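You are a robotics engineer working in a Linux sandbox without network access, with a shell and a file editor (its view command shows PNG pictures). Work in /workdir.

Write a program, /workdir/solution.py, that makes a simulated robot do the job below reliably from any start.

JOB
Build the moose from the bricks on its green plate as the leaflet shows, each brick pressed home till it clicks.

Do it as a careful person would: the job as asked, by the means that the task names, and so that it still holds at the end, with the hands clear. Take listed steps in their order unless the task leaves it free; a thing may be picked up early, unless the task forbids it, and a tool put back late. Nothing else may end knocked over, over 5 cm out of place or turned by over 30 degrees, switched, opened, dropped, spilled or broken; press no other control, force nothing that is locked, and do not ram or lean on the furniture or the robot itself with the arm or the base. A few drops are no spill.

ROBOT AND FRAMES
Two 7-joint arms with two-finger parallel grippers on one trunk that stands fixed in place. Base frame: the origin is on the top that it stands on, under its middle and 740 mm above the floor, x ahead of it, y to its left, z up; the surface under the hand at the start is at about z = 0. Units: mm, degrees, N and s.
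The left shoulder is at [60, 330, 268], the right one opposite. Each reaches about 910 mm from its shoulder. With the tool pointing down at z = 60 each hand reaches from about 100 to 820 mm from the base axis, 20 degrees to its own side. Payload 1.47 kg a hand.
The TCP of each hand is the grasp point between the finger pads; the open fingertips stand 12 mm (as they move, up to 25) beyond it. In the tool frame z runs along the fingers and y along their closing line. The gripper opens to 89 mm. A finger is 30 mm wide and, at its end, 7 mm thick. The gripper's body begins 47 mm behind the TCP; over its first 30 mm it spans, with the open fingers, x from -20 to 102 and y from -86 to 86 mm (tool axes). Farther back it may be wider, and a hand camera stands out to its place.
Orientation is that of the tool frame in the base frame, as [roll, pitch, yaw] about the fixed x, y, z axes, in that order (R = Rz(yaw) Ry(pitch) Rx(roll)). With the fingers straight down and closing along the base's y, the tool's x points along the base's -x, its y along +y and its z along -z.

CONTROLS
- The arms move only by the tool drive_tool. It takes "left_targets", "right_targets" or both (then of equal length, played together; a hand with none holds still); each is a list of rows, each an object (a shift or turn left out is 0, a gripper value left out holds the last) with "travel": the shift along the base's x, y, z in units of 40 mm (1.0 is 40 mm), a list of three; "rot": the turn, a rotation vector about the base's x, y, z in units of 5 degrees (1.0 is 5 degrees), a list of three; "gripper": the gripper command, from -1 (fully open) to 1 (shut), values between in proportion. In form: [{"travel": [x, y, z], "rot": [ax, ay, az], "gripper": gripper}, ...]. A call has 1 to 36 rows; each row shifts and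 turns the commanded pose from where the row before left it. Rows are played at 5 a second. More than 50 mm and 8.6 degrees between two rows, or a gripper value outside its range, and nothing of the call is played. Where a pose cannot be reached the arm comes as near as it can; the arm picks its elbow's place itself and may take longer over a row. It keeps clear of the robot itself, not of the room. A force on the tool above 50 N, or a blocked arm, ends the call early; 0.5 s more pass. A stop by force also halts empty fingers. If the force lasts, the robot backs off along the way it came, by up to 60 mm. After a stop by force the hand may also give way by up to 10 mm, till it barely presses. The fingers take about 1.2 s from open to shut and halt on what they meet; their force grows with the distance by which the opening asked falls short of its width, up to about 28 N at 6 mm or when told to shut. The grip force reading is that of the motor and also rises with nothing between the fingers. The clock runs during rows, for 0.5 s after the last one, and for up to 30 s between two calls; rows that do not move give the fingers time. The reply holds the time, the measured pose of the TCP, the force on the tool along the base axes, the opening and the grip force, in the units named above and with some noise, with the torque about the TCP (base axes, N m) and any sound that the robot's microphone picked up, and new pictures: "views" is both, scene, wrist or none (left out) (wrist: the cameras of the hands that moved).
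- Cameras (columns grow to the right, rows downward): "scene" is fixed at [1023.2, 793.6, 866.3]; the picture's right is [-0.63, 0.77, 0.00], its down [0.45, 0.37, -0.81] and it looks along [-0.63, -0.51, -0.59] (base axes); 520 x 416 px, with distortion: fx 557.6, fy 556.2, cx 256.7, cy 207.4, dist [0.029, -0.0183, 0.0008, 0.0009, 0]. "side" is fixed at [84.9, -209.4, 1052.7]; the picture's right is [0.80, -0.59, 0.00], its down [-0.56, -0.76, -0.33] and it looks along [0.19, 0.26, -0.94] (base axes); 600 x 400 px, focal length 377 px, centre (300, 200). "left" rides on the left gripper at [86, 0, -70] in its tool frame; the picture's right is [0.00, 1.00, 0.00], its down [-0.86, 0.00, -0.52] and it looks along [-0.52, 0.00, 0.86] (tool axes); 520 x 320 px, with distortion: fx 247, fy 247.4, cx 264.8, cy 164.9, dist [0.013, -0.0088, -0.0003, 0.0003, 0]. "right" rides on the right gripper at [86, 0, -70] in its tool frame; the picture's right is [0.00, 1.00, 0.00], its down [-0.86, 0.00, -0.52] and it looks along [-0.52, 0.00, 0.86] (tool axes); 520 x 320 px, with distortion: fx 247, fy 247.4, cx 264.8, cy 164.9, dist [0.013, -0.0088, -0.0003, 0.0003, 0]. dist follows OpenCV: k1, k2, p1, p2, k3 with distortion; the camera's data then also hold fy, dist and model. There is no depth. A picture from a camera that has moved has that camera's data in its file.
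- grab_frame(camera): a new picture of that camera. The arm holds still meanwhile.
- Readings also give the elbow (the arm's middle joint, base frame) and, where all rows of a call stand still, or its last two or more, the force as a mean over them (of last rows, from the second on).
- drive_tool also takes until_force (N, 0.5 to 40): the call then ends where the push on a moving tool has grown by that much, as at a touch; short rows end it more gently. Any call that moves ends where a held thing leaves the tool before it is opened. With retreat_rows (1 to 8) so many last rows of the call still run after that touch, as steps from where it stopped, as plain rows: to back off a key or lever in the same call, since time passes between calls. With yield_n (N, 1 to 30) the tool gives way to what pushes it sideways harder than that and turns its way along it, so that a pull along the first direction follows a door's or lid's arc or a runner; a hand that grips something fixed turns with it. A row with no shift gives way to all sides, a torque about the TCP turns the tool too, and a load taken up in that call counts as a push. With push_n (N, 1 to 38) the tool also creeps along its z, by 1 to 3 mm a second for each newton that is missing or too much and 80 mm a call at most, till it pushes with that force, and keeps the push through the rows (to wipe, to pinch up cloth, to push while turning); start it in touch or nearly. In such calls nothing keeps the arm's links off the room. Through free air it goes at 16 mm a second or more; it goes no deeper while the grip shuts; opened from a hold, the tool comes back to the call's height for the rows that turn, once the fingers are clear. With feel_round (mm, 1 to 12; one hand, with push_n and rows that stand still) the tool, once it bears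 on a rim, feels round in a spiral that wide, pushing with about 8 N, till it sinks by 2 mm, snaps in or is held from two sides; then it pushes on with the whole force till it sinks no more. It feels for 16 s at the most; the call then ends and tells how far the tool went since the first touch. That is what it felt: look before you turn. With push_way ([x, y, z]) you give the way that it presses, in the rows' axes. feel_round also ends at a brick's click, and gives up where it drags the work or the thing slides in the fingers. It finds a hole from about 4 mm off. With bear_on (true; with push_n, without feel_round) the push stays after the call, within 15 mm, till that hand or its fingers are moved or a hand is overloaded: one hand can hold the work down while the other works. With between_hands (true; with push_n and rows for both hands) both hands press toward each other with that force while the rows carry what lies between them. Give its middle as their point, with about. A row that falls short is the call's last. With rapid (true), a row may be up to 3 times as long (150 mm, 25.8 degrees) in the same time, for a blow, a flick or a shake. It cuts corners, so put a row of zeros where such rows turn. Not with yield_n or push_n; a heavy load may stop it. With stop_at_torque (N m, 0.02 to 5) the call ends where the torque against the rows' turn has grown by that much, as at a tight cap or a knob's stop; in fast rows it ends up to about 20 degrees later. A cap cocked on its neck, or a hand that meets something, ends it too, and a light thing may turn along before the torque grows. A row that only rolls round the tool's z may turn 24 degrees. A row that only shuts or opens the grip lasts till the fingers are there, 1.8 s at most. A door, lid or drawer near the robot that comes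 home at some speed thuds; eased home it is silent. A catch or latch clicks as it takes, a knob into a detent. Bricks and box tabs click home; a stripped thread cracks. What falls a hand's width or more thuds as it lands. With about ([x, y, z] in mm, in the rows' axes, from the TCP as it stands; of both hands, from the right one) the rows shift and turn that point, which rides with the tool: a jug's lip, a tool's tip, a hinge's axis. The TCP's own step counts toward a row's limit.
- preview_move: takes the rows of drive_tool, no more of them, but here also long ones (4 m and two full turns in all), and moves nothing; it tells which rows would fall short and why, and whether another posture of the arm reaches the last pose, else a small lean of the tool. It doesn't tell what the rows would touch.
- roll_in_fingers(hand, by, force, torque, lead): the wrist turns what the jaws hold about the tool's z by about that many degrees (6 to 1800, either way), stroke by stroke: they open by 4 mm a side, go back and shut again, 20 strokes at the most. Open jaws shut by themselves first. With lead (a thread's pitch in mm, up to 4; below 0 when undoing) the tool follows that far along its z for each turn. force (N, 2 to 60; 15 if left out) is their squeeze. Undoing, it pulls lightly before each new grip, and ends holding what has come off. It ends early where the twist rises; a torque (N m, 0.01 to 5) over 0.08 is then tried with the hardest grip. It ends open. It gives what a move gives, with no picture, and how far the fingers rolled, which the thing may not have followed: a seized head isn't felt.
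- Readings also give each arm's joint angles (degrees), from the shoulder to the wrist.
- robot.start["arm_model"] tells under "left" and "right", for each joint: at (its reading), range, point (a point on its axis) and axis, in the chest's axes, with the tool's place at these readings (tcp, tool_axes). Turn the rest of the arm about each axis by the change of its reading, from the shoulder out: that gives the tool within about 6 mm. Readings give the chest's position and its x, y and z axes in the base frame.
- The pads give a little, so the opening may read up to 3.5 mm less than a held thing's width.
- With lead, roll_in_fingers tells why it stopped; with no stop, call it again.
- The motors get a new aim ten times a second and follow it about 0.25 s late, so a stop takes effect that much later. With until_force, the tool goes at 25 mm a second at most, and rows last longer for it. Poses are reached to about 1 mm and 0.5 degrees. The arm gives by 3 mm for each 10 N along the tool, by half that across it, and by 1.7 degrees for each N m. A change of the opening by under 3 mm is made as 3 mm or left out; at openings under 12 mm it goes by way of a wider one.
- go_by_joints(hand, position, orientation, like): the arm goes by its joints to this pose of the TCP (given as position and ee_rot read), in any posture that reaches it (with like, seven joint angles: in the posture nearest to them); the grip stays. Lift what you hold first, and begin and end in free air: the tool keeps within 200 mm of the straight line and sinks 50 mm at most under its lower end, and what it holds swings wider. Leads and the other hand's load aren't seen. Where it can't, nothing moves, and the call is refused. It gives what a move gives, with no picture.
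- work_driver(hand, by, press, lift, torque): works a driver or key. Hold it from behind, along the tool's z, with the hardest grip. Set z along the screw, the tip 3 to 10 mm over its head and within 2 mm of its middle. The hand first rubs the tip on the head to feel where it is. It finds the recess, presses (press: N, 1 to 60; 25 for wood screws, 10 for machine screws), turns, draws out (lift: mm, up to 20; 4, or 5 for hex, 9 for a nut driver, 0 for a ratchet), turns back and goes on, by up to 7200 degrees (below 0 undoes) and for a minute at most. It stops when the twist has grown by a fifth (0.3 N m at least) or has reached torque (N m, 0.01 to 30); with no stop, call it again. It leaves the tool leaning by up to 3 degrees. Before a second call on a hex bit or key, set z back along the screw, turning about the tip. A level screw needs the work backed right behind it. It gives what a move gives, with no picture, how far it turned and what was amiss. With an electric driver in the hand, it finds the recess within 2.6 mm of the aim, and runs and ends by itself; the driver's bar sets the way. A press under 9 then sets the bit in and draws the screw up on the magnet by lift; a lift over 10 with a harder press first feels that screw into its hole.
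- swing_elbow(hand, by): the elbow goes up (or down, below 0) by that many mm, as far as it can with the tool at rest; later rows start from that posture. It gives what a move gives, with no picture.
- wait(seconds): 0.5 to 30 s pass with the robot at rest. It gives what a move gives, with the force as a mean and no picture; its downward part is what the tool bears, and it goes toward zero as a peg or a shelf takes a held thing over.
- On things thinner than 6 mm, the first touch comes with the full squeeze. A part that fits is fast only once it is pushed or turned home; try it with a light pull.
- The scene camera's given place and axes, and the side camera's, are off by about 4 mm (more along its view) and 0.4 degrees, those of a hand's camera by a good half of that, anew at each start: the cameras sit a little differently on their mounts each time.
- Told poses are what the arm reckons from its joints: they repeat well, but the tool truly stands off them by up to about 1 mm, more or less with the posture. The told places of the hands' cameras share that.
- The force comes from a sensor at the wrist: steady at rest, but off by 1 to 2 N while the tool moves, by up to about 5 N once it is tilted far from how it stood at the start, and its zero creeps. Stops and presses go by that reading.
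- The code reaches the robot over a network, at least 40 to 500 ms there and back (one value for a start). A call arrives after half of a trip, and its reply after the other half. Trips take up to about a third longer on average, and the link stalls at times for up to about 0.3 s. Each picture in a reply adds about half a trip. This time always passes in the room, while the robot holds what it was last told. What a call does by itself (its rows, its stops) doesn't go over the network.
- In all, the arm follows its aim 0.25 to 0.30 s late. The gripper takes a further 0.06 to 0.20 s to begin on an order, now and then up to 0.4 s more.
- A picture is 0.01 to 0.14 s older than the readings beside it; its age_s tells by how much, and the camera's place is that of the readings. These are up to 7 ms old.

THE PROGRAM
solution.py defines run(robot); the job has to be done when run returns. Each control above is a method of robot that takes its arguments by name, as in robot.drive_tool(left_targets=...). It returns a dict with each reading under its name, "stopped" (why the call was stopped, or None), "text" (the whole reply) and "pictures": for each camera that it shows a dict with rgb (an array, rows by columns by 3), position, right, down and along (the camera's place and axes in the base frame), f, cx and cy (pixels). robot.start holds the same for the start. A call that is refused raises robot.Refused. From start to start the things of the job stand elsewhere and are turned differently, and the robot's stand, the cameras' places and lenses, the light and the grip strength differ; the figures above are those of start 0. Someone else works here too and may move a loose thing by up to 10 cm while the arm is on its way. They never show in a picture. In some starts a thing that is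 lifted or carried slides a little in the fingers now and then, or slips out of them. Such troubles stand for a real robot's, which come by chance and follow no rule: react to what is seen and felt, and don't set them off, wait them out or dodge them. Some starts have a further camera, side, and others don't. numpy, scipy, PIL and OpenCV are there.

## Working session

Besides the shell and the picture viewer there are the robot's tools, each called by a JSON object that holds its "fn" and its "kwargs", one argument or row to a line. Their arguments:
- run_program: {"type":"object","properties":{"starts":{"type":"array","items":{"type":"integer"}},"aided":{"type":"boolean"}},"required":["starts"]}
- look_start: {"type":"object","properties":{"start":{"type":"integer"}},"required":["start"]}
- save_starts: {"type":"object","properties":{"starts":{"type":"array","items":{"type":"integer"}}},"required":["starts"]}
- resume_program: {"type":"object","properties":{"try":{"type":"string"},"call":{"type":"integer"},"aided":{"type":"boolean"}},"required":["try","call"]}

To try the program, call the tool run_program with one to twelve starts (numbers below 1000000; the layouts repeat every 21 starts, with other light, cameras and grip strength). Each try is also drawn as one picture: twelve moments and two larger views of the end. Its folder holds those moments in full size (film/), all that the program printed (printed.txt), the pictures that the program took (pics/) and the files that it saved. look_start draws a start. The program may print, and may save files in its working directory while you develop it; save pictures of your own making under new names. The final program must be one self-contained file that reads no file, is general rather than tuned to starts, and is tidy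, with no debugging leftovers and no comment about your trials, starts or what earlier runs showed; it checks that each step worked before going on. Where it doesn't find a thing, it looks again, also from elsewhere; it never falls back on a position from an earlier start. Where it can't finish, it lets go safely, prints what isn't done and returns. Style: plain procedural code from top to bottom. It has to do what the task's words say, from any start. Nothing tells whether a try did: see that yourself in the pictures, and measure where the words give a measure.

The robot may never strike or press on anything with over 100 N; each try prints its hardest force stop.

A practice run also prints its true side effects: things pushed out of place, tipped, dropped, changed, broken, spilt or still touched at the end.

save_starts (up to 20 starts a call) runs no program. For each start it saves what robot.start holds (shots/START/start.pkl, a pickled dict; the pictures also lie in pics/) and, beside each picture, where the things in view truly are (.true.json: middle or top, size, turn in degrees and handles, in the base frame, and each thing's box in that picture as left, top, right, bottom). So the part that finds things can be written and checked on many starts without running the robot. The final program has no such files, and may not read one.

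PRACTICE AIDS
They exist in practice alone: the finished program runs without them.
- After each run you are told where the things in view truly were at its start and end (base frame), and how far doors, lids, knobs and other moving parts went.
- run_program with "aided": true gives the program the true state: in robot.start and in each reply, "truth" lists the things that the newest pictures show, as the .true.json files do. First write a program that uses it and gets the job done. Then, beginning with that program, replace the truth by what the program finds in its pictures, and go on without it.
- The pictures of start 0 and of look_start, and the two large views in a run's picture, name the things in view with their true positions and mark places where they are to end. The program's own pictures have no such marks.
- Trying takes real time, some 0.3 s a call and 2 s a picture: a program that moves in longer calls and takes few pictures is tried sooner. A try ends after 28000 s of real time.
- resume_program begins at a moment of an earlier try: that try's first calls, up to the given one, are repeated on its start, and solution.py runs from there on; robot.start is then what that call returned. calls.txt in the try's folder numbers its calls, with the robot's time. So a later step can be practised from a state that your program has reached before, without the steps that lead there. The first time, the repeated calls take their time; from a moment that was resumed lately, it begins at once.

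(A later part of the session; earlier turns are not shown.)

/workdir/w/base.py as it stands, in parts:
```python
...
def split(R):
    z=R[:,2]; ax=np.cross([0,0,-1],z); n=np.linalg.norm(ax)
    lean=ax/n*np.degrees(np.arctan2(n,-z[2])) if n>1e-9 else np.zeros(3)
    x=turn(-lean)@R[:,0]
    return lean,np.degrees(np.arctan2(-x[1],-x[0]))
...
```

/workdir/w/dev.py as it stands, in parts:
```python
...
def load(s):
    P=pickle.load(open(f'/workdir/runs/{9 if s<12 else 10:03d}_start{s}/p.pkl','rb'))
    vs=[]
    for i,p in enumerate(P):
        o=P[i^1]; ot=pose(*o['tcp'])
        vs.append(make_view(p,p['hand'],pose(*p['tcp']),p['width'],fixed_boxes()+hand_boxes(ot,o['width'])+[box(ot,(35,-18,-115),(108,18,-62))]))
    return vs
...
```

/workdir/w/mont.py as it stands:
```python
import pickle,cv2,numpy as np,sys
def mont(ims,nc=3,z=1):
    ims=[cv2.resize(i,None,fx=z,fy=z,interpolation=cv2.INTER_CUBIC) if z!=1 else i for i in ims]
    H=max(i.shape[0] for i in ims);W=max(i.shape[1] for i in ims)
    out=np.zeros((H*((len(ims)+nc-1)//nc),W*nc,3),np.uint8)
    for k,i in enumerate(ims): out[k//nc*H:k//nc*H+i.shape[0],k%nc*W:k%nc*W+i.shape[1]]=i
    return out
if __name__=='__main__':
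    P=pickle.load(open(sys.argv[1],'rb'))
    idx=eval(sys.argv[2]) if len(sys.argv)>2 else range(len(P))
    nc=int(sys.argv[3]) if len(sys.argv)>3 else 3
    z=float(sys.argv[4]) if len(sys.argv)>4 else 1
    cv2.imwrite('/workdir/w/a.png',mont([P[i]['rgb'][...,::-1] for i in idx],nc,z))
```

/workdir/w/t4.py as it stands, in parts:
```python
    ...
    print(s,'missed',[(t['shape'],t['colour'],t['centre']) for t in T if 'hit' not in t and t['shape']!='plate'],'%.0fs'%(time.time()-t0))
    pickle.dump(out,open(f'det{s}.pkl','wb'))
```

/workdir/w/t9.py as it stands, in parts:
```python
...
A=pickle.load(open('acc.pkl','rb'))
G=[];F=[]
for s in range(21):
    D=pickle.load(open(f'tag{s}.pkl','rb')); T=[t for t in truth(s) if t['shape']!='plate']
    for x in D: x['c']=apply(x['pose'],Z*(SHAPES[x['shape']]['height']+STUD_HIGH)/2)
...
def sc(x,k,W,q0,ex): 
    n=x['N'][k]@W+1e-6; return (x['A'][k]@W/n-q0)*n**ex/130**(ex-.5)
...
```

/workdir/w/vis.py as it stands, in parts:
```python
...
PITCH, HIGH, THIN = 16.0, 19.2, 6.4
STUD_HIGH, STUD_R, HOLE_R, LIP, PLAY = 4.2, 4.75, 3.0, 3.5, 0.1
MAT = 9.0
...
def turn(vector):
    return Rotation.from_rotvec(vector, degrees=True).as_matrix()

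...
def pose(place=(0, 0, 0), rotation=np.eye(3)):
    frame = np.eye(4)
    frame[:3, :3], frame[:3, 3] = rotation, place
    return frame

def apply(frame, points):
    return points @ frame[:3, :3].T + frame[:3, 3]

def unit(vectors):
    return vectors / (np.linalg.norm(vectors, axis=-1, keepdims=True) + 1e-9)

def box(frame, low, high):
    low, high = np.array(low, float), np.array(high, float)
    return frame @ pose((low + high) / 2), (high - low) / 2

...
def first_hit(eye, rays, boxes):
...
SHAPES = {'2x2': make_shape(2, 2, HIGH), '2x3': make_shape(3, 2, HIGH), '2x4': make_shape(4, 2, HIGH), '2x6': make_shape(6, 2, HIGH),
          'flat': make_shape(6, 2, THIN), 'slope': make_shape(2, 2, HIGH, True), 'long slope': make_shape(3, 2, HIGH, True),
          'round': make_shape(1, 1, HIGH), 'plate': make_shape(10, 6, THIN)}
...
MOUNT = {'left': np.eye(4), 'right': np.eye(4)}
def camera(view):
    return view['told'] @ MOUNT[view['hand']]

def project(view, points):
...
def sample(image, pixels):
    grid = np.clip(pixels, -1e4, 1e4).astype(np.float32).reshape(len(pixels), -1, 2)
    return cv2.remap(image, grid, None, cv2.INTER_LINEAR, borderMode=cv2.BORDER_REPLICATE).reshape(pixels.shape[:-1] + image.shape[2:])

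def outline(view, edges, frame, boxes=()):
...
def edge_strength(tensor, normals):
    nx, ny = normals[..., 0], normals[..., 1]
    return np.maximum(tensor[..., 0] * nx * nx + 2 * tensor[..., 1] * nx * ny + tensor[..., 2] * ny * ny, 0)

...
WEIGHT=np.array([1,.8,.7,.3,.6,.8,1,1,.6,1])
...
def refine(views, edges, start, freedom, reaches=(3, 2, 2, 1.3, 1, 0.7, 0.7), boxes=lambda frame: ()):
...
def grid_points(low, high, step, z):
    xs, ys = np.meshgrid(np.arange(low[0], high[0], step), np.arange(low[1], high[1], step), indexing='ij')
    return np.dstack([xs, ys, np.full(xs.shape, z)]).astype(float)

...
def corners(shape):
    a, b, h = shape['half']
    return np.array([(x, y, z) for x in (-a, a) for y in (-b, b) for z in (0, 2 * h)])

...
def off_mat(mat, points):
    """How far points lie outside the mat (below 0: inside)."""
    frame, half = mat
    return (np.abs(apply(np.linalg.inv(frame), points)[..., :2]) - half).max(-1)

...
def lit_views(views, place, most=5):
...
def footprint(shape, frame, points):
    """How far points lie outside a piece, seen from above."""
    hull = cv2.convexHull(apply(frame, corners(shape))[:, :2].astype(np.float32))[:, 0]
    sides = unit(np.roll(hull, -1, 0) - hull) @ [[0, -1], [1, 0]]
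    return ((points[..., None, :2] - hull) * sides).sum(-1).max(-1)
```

View /workdir/w/a.png

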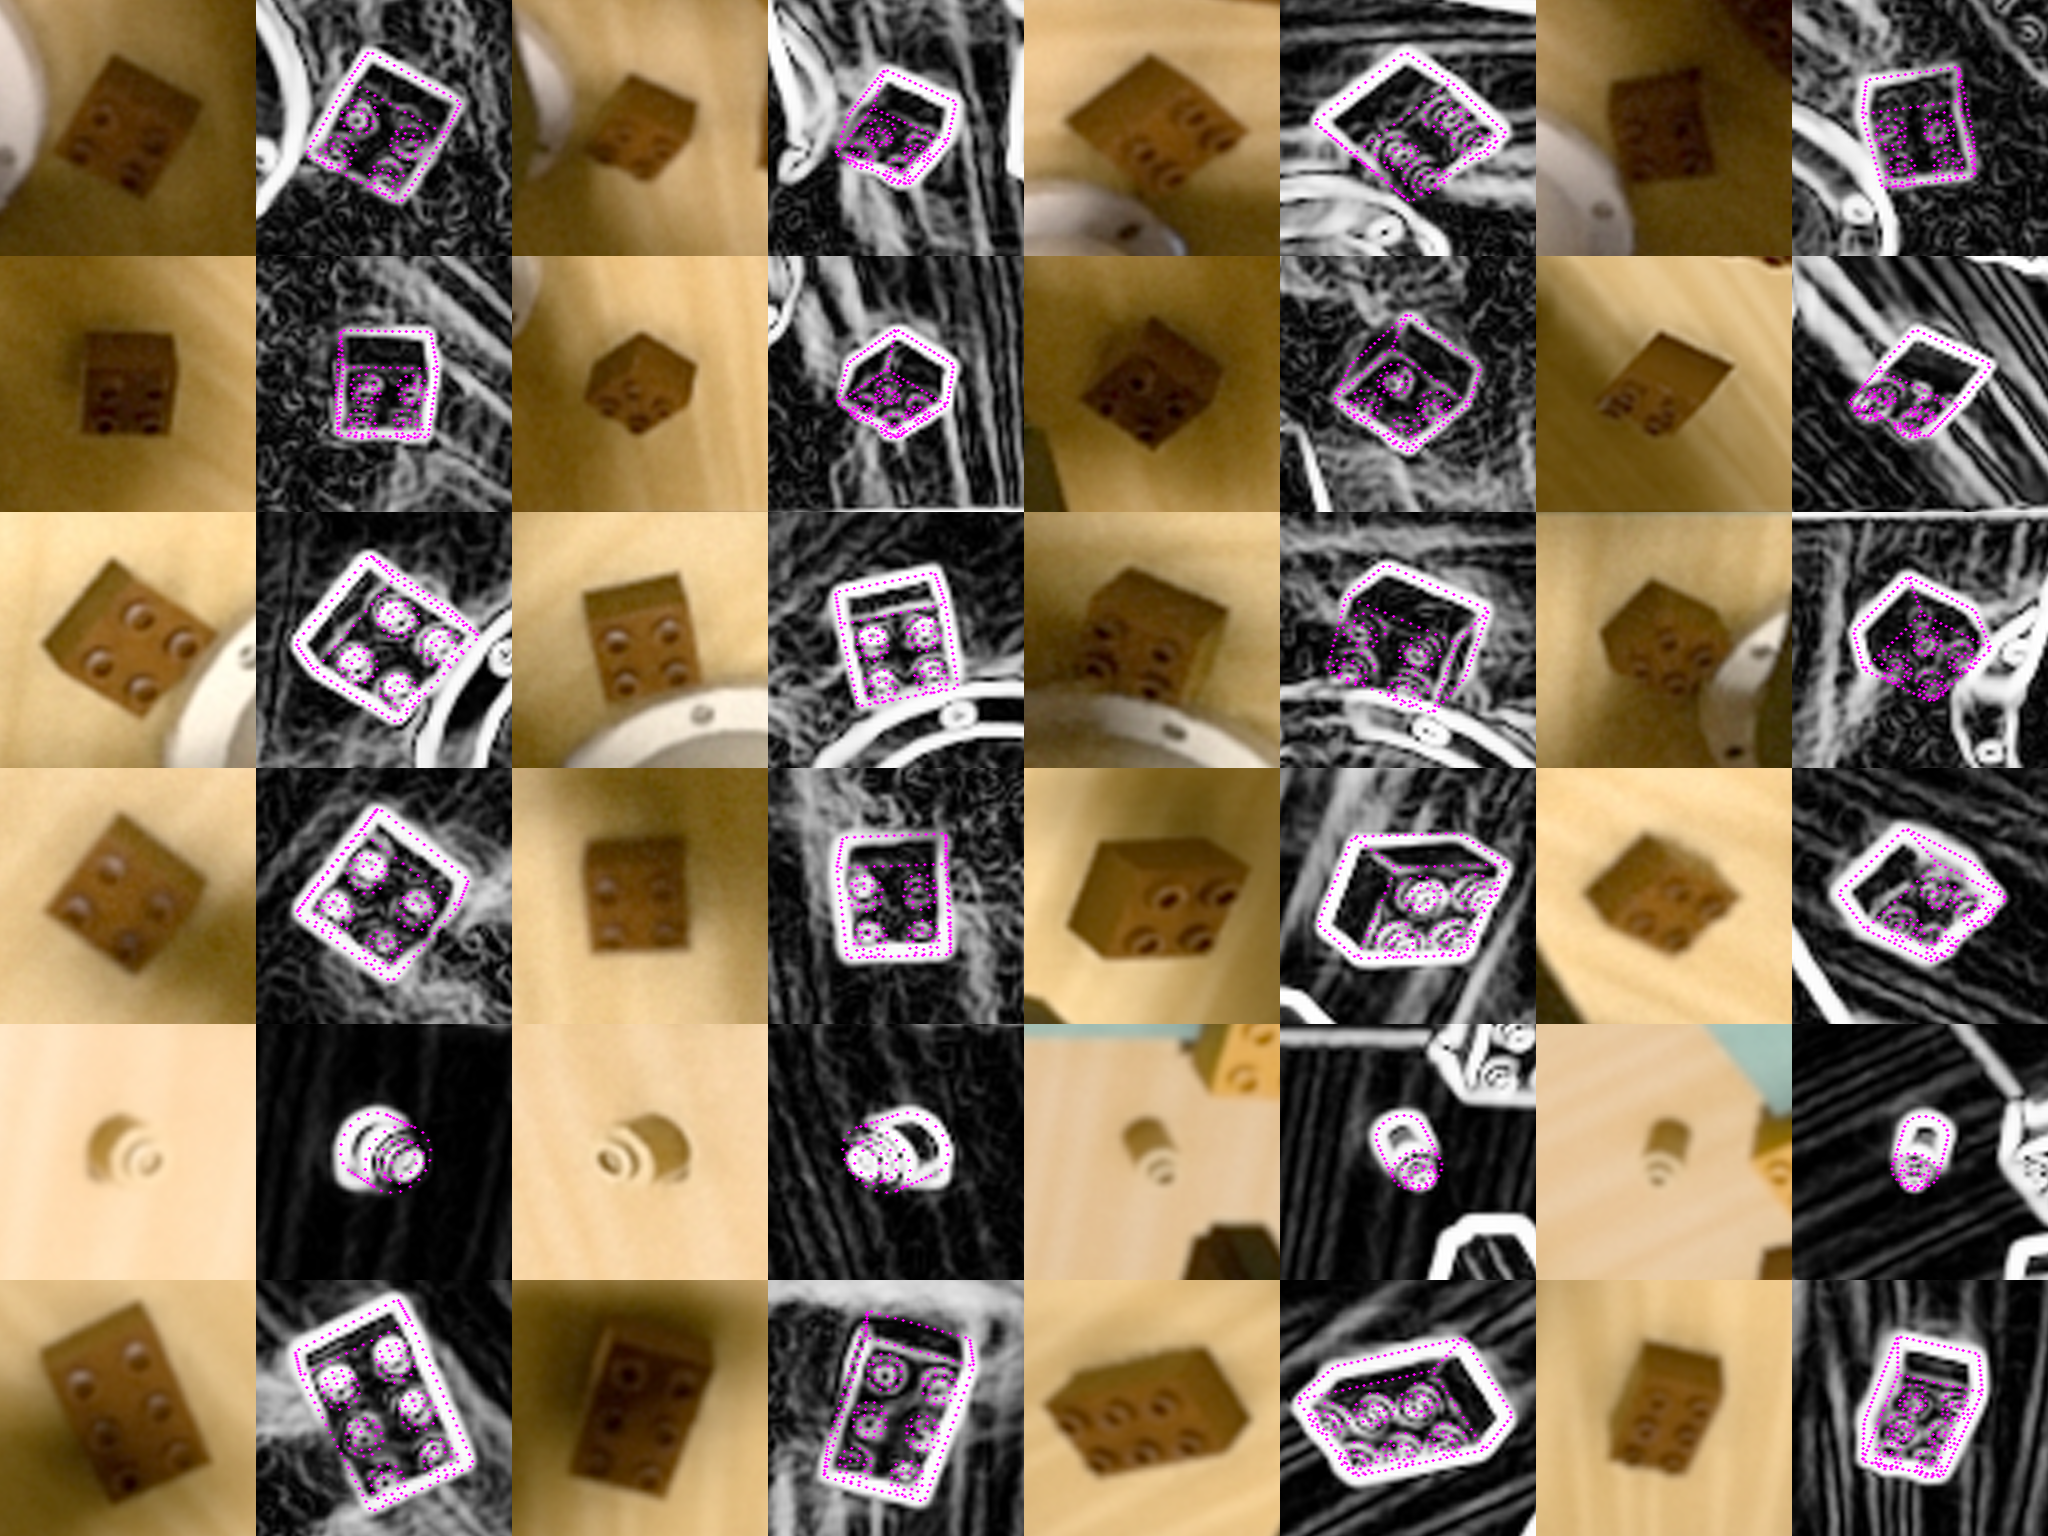

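```bash
cd /workdir/w; cat > t8.py <<'E'
from dev import *
cal=pickle.load(open('cal.pkl','rb'))
def feats(v,e,f):
    eye=camera(v)[:3,3]; le=apply(np.linalg.inv(f),eye); sight=le-e[:,:3]
    sil=((sight*e[:,6:9]).sum(1)>0)^((sight*e[:,9:12]).sum(1)>0)
    tag=e[:,13].astype(int); cls=np.array([1,1,1,1,2,3,4,3,1,0])[tag]; cls[(cls==1)&sil]=0; cls[(tag==8)&~sil]=5; cls[tag==3]=np.where(sil[tag==3],0,5)
    e=e.copy(); e[:,13]=cls
    V.TAGS=1; c=outline(v,e,f)[4].astype(int); V.TAGS=None
    p,px,n,d,sh=outline(v,e,f); 
    if len(p)<5: return 0,0
    sh=sh/WEIGHT[c]
    steps=np.arange(-3,3.1,1.)
    out=[]
    for gain in (1,4):
      t=sample(v['tensor'],px[:,None]+steps[:,None]*n[:,None])*gain
      ac=edge_strength(t,n[:,None]); size=np.sqrt(ac); tot=t[...,0]+t[...,2]
      q=np.maximum(2*ac-tot,0)/(tot+1)
      b,h,a=size[:,:-2],size[:,1:-1],size[:,2:]
      off=steps[1:-1]+np.clip(.5*(a-b)/np.maximum(2*h-a-b,1e-6),-.5,.5)
      for sg in (.7,1.1):
        out.append(np.bincount(c,(((h>=b)&(h>a))*q[:,1:-1]*np.exp(-.5*(off/sg)**2)).max(1)*sh,6))
      out.append(np.bincount(c,(2*ac-tot)[:,3]/(tot[:,3]+1)*sh,6))
    return np.array(out),np.bincount(c,sh,6)
for s in map(int,sys.argv[1:]):
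    MOUNT.update(cal[s]['MOUNT']); vs=load(s); out=[]
    D=[x for r in pickle.load(open(f'det{s}.pkl','rb')) for x in r if x['score']>.5]
    D+=[dict(x,pose=x['pose']@pose(Z*HIGH,turn(Y*180))) for x in D if x['shape']=='round' and x['pose'][2,2]<.5]
    for x in D:
        e=SHAPES[x['shape']]['edges']; A=np.zeros((2,6,6)); N=np.zeros((2,6))
        if footprint(SHAPES['plate'],cal[s]['plate'],apply(x['pose'],corners(SHAPES[x['shape']])*.85)).min()<-2: continue
        lv=lit_views(vs,x['pose'][:3,3]+Z*18,5)
        for v in lv:
            for k,f in enumerate([x['pose'],refine([v],e,x['pose'],[.7,.7,.01,.01,.01,.01],(1.5,1,1))]):
                a,n=feats(v,e,f); A[k]+=a; N[k]+=n
        out.append(dict(x,A=A/max(1,len(lv)),N=N/max(1,len(lv))))
    pickle.dump(out,open(f'tag{s}.pkl','wb'))
E
export OMP_NUM_THREADS=1 OPENBLAS_NUM_THREADS=1; python3 t8.py 0 2 4 6 8 10 12 14 16 18 20 & python3 t8.py 1 3 5 7 9 11 13 15 17 19; wait
cat > t11.py <<'E'
exec(open('t9.py').read().split('def sc(')[0])
from scipy.optimize import minimize
def mk(k,j):
    g=lambda x:np.r_[x['A'][k][j],-x['N'][k]]
    return [(np.array([g(x) for x in a]),np.array([g(x) for x in b]+[np.zeros(12)])) for s,t,a,b in G],np.array([g(x) for x in F])
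for k in (0,1):
  for j in range(6):
    P,Fm=mk(k,j)
    gi=np.array([a[np.argmax(a[:,:6].sum(1)+.2*a[:,6:].sum(1))] for a,b in P]); B=np.concatenate([b for a,b in P]); ix=np.concatenate([[i]*len(b) for i,(a,b) in enumerate(P)])
    def ratio(w):
        sg=np.maximum(gi@w,.1); r=np.zeros(len(gi)); np.maximum.at(r,ix,B@w/sg[ix]); return r
    def loss(w):
        w=np.r_[1,w]; return np.log(np.exp(12*np.minimum(ratio(w),3)).mean())/12+.002*((w[:6]-1)**2).sum()+ .15*np.log(np.exp(3*np.minimum(Fm@w/np.percentile(gi@w,4),3)).mean())/3
    r=minimize(loss,np.r_[np.ones(5),.4,.2,.1,.15,.15,.2],method='Powell',options=dict(maxfev=4000)); w=np.r_[1,r.x]; m=ratio(w)
    print(k,j,np.round(w[:6],1),np.round(w[6:]/w[:6],2),'ratio',np.round(np.sort(m)[::-1][[0,1,2,5,10,50]],2),[(G[i][0],G[i][1]['shape']) for i in np.argsort(-m)[:2]],'true',np.round(np.sort(gi@w)[[0,1,5,40,200]]),'false',np.round(np.sort(Fm@w)[::-1][[0,1,3,10]]))
E
python3 t11.py
```

```text
0 0 [1. 1. 1. 1. 1. 1.] [4.03900000e+01 9.36710000e+02 7.80785961e+16 1.50000000e-01
 1.50000000e-01 2.00000000e-01] ratio [0. 0. 0. 0. 0. 0.] [(0, 'flat'), (0, 'long slope')] true [-1.13243679e+19 -1.10863034e+19 -1.09840706e+19 -8.80050270e+18
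 -3.53117395e+18] false [0. 0. 0. 0.]
0 1 [1. 1. 1. 1. 1. 1.] [1.26496120e+07 2.00000000e-01 5.04903376e+20 1.50000000e-01
 1.50000000e-01 2.00000000e-01] ratio [0. 0. 0. 0. 0. 0.] [(0, 'flat'), (0, 'long slope')] true [-7.32302056e+22 -7.16907366e+22 -7.10296374e+22 -5.69093679e+22
 -2.28347044e+22] false [0. 0. 0. 0.]
0 2 [1. 1. 1. 1. 1. 1.] [1.04134475e+15 5.90000000e-01 3.13618049e+28 1.50000000e-01
 1.50000000e-01 2.00000000e-01] ratio [0. 0. 0. 0. 0. 0.] [(0, 'flat'), (0, 'long slope')] true [-4.54865531e+30 -4.45303201e+30 -4.41196819e+30 -3.52526930e+30
 -1.41932888e+30] false [0. 0. 0. 0.]
0 3 [1. 1. 1. 1. 1. 1.] [ 1.15192273e+07 -6.47000000e+00  1.47588564e+15  3.40000000e-01
  1.50000000e-01  8.30000000e-01] ratio [0. 0. 0. 0. 0. 0.] [(0, 'flat'), (0, 'long slope')] true [-2.14059573e+17 -2.09559544e+17 -2.07627081e+17 -1.66352052e+17
 -6.67935716e+16] false [0. 0. 0. 0.]
0 4 [1. 1. 1. 1. 1. 1.] [2.51695000e+03 2.00000000e-01 1.39398876e+17 1.50000000e-01
 1.50000000e-01 2.00000000e-01] ratio [0. 0. 0. 0. 0. 0.] [(0, 'flat'), (0, 'long slope')] true [-2.02181423e+19 -1.97931100e+19 -1.96105870e+19 -1.57121189e+19
 -6.30443816e+18] false [0. 0. 0. 0.]
0 5 [1. 1. 1. 1. 1. 1.] [2.96400901e+14 9.30000000e-01 1.78156605e+29 1.50000000e-01
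 1.50000000e-01 2.00000000e-01] ratio [0. 0. 0. 0. 0. 0.] [(0, 'flat'), (0, 'long slope')] true [-2.58394881e+31 -2.52962821e+31 -2.50630113e+31 -2.00259523e+31
 -8.06276342e+30] false [0. 0. 0. 0.]
1 0 [1. 1. 1. 1. 1. 1.] [3.00035000e+05 2.00000000e-01 1.82076277e+19 1.50000000e-01
 1.50000000e-01 2.00000000e-01] ratio [0. 0. 0. 0. 0. 0.] [(0, 'flat'), (0, 'long slope')] true [-2.64053382e+21 -2.58374977e+21 -2.56067952e+21 -2.04695162e+21
 -8.23904151e+20] false [0. 0. 0. 0.]
1 1 [1. 1. 1. 1. 1. 1.] [9.50009065e+06 2.00000000e-01 2.88154468e+20 1.50000000e-01
 1.50000000e-01 2.00000000e-01] ratio [0. 0. 0. 0. 0. 0.] [(0, 'flat'), (0, 'long slope')] true [-4.17891683e+22 -4.08905022e+22 -4.05253916e+22 -3.23951184e+22
 -1.30391321e+22] false [0. 0. 0. 0.]
1 2 [1. 1. 1. 1. 1. 1.] [8.59400000e+01 1.94588000e+03 1.79877002e+16 1.79000000e+00
 1.50000000e-01 2.00000000e-01] ratio [0. 0. 0. 0. 0. 0.] [(0, 'flat'), (0, 'long slope')] true [-2.60863917e+18 -2.55371217e+18 -2.52974941e+18 -2.02222677e+18
 -8.14359779e+17] false [0. 0. 0. 0.]
1 3 [1. 1. 1. 1. 1. 1.] [9.30654688e+06 2.00000000e-01 4.25717145e+20 1.50000000e-01
 1.50000000e-01 2.00000000e-01] ratio [0. 0. 0. 0. 0. 0.] [(0, 'flat'), (0, 'long slope')] true [-6.17389867e+22 -6.04113046e+22 -5.98718931e+22 -4.78602917e+22
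 -1.92639106e+22] false [0. 0. 0. 0.]
1 4 [1. 1. 1. 1. 1. 1.] [-2.68273498e+08 -3.94459386e+06  1.80822068e+11 -4.27640000e+02
 -1.01000000e+00 -9.94329199e+10] ratio [0. 0. 0. 0. 0. 0.] [(0, 'flat'), (0, 'long slope')] true [-2.61958567e+13 -2.56316428e+13 -2.54002308e+13 -2.03049009e+13
 -8.17043334e+12] false [3.04672024e+09 0.00000000e+00 0.00000000e+00 0.00000000e+00]
1 5 [1. 1. 1. 1. 1. 1.] [7.17385925e+14 8.30000000e-01 5.37596373e+28 1.50000000e-01
 1.50000000e-01 2.00000000e-01] ratio [0. 0. 0. 0. 0. 0.] [(0, 'flat'), (0, 'long slope')] true [-7.79641054e+30 -7.62875060e+30 -7.56063362e+30 -6.04380640e+30
 -2.43689489e+30] false [0. 0. 0. 0.]
```

```bash
cd /workdir/w; python3 - <<'E'
s=open('t11.py').read()
s=s.replace("sg=np.maximum(gi@w,.1); r=np.zeros(len(gi)); np.maximum.at(r,ix,B@w/sg[ix]); return r","sg=gi@w; r=np.full(len(gi),-9.); np.maximum.at(r,ix,(B@w-sg[ix])/(gi[:,:6]@w[:6])[ix]); return r")
s=s.replace("np.log(np.exp(12*np.minimum(ratio(w),3)).mean())/12+.002*((w[:6]-1)**2).sum()+ .15*np.log(np.exp(3*np.minimum(Fm@w/np.percentile(gi@w,4),3)).mean())/3","np.log(np.exp(25*ratio(w)).mean())/25+.002*((w[:6]-1)**2).sum()")
s=s.replace("method='Powell',options=dict(maxfev=4000)","method='L-BFGS-B',bounds=[(.1,4)]*5+[(0,2)]*6")
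open('t11.py','w').write(s)
E
python3 t11.py
```

```text
0 0 [1.  0.5 0.7 0.4 0.1 0.5] [0.02 0.72 0.   0.73 0.99 0.78] ratio [-0.02 -0.03 -0.03 -0.05 -0.07 -0.15] [(13, '2x6'), (16, '2x3')] true [ 1.  3.  7. 14. 31.] false [18. 17. 10.  7.]
0 1 [1.  0.8 0.1 0.8 0.1 0.6] [0.17 0.33 0.   0.3  2.48 0.7 ] ratio [-0.06 -0.07 -0.07 -0.08 -0.1  -0.16] [(13, '2x6'), (5, '2x6')] true [ 3.  6.  8. 16. 35.] false [21. 21. 12.  5.]
0 2 [1.  0.7 0.1 0.6 0.2 1. ] [0.26 0.   0.   0.34 1.57 0.54] ratio [-0.03 -0.08 -0.08 -0.09 -0.1  -0.16] [(5, '2x6'), (7, 'slope')] true [ 3.  5.  8. 18. 41.] false [23. 23. 11.  4.]
0 3 [1.  0.6 0.5 0.2 0.2 0.6] [0.   0.63 0.   1.68 0.   0.75] ratio [-0.02 -0.03 -0.04 -0.06 -0.07 -0.15] [(3, '2x4'), (16, '2x3')] true [ 1.  5.  8. 16. 33.] false [22. 21. 14.  8.]
0 4 [1.  0.9 0.1 0.6 0.2 0.8] [0.15 0.43 0.   0.59 0.6  0.7 ] ratio [-0.05 -0.07 -0.08 -0.09 -0.1  -0.16] [(18, 'slope'), (5, '2x6')] true [ 5.  5.  9. 18. 38.] false [25. 25. 16.  6.]
0 5 [1.  0.8 0.1 0.5 0.3 1.3] [0.32 0.   0.22 0.45 0.87 0.53] ratio [-0.03 -0.08 -0.09 -0.1  -0.12 -0.17] [(5, '2x6'), (3, 'flat')] true [ 4.  4.  9. 18. 44.] false [27. 26. 15.  5.]
1 0 [1.  0.8 0.1 0.7 0.1 0.4] [0.16 0.25 0.   0.42 1.19 0.81] ratio [-0.05 -0.07 -0.08 -0.09 -0.1  -0.16] [(7, '2x2'), (18, 'slope')] true [ 3.  5.  7. 15. 33.] false [19. 19. 11.  4.]
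1 1 [1.  1.  0.1 0.8 0.1 0.7] [0.25 0.19 0.   0.25 3.23 0.61] ratio [-0.06 -0.07 -0.07 -0.09 -0.1  -0.16] [(7, '2x2'), (5, '2x6')] true [ 4.  6.  9. 17. 38.] false [22. 22. 13.  4.]
1 2 [1.  0.8 0.1 0.5 0.2 1.1] [0.3  0.   0.75 0.21 1.13 0.52] ratio [-0.03 -0.07 -0.08 -0.09 -0.1  -0.17] [(5, '2x6'), (8, '2x2')] true [ 3.  4.  9. 19. 42.] false [24. 23. 12.  5.]
1 3 [1.  0.9 0.1 0.7 0.1 0.6] [0.2  0.29 0.   0.43 1.39 0.65] ratio [-0.06 -0.07 -0.1  -0.1  -0.11 -0.17] [(18, 'slope'), (7, '2x2')] true [ 3.  5.  7. 16. 34.] false [22. 22. 12.  4.]
1 4 [1.  0.9 0.1 0.8 0.2 0.8] [0.27 0.26 0.   0.29 1.88 0.63] ratio [-0.06 -0.06 -0.08 -0.11 -0.12 -0.16] [(18, 'slope'), (5, '2x6')] true [ 4.  6.  9. 18. 39.] false [25. 25. 15.  4.]
1 5 [1.  0.7 0.1 0.6 0.2 1.1] [0.38 0.   0.29 0.09 1.99 0.52] ratio [-0.02 -0.06 -0.08 -0.1  -0.12 -0.17] [(5, '2x6'), (3, 'flat')] true [ 3.  4.  9. 18. 42.] false [25. 24. 16.  3.]
```

```bash
cd /workdir/w; cat >> vis.py <<'E'

def tint(views, shape, frame, mat):
    """A piece's colour as log ratios to the ground around it."""
    a, b, h = shape['half']
    if shape['sloped']:
        spots = [(x, y, np.interp(x, [PITCH - a, a], [HIGH, LIP])) for x in (-a + 20, a - 6) for y in (-9, 0, 9)] + [(8 - a, 0, HIGH)]
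    else:
        spots = [(x, y, 2 * h) for x in np.arange(PITCH - a, a - 8, PITCH) for y in (-12, 0, 12)] + [(12 - a, 0, 2 * h), (a - 4, 0, 2 * h)]
    spots = apply(frame, np.array(spots))
    around = grid_points(frame[:2, 3] - a - 24, frame[:2, 3] + a + 24, 5, 0).reshape(-1, 3)
    gap, side = footprint(shape, frame, around), off_mat(mat, around)
    around = around[(gap > 6) & (gap < 18) & (np.abs(side) > 8)]
    on_mat = off_mat(mat, around) < 0
    around[:, 2] = MAT * on_mat
    out = []
    for view in views:
        eye = camera(view)[:3, 3]
        pixels, _, seen = project(view, spots)
        ground, _, free = project(view, around)
        free &= first_hit(eye, around - eye, [box(frame, (-a - 2, -b - 2, 0), (a + 2, b + 2, 2 * h + 6))]) > 1
        if seen.sum() > 2 and free.sum() > 5:
            c=np.median(np.log(sample(view['rgb'], pixels[seen]) + 4), 0)
            g=np.log(sample(view['rgb'], ground[free]) + 4)
            out.append(np.r_[c, np.median(g - np.where(on_mat[free,None], MATC, WOODC), 0), on_mat[free].mean(), unit(eye-frame[:3,3])[2]])
    return np.array(out)
MATC=np.log([120,170,150]); WOODC=np.log([215,175,110])
E
cat > t12.py <<'E'
from dev import *
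cal=pickle.load(open('cal.pkl','rb')); A=pickle.load(open('acc.pkl','rb')); out=[]
for s in range(21):
    MOUNT.update(cal[s]['MOUNT']); vs=load(s)
    for x in A[s]:
        if 'colour' in x and x['shape']!='round': out.append((s,x['shape'],x['colour'],tint(lit_views(vs,x['pose'][:3,3]+Z*18,6),SHAPES[x['shape']],x['pose'],cal[s]['mat'])))
pickle.dump(out,open('col.pkl','wb'))
E
python3 t12.py; cat > t13.py <<'E'
from dev import *
O=pickle.load(open('col.pkl','rb'))
C=dict(brown=(30,70,140),grey=(150,150,150),white=(255,255,255),yellow=(0,220,255),beige=(140,200,220),black=(255,0,255))
ims=[np.full((600,600,3),40,np.uint8) for _ in range(6)]
def dot(i,x,y,c,r): cv2.circle(ims[i],(int(x),int(y)),r,c,-1)
from collections import defaultdict
M=defaultdict(list)
for s,sh,c,t in O:
    d=t[:,:3]-t[:,3:6]; m=np.median(d,0); mat=int(t[:,6].mean()>.5); M[c,mat].append(m)
    for v in d:
        dot(0,150+(v[0]-v[2])*200,100+(5.5-v.mean())*150,C[c],1); dot(3,150+(v[0]-v[2])*200,500-(v[0]-v[1])*400,C[c],1)
    dot(1+mat,150+(m[0]-m[2])*200,100+(5.5-m.mean())*150,C[c],3); dot(4+mat,150+(m[0]-m[2])*200,500-(m[0]-m[1])*400,C[c],3)
for k in sorted(M): print(k,len(M[k]),np.round(np.exp(np.median(M[k],0))))
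cv2.imwrite('a.png',mont(ims,3))
E
python3 t13.py
```

```text
('beige', 0) 11 [205. 173. 111.]
('beige', 1) 49 [228. 207. 133.]
('black', 1) 21 [40. 31. 16.]
('brown', 0) 50 [99. 57. 12.]
('brown', 1) 113 [111.  69.  19.]
('grey', 0) 20 [131. 125. 116.]
('grey', 1) 22 [148. 153. 139.]
('white', 1) 42 [248. 253. 223.]
('yellow', 0) 11 [219. 150.  16.]
('yellow', 1) 10 [241. 180.  36.]
```

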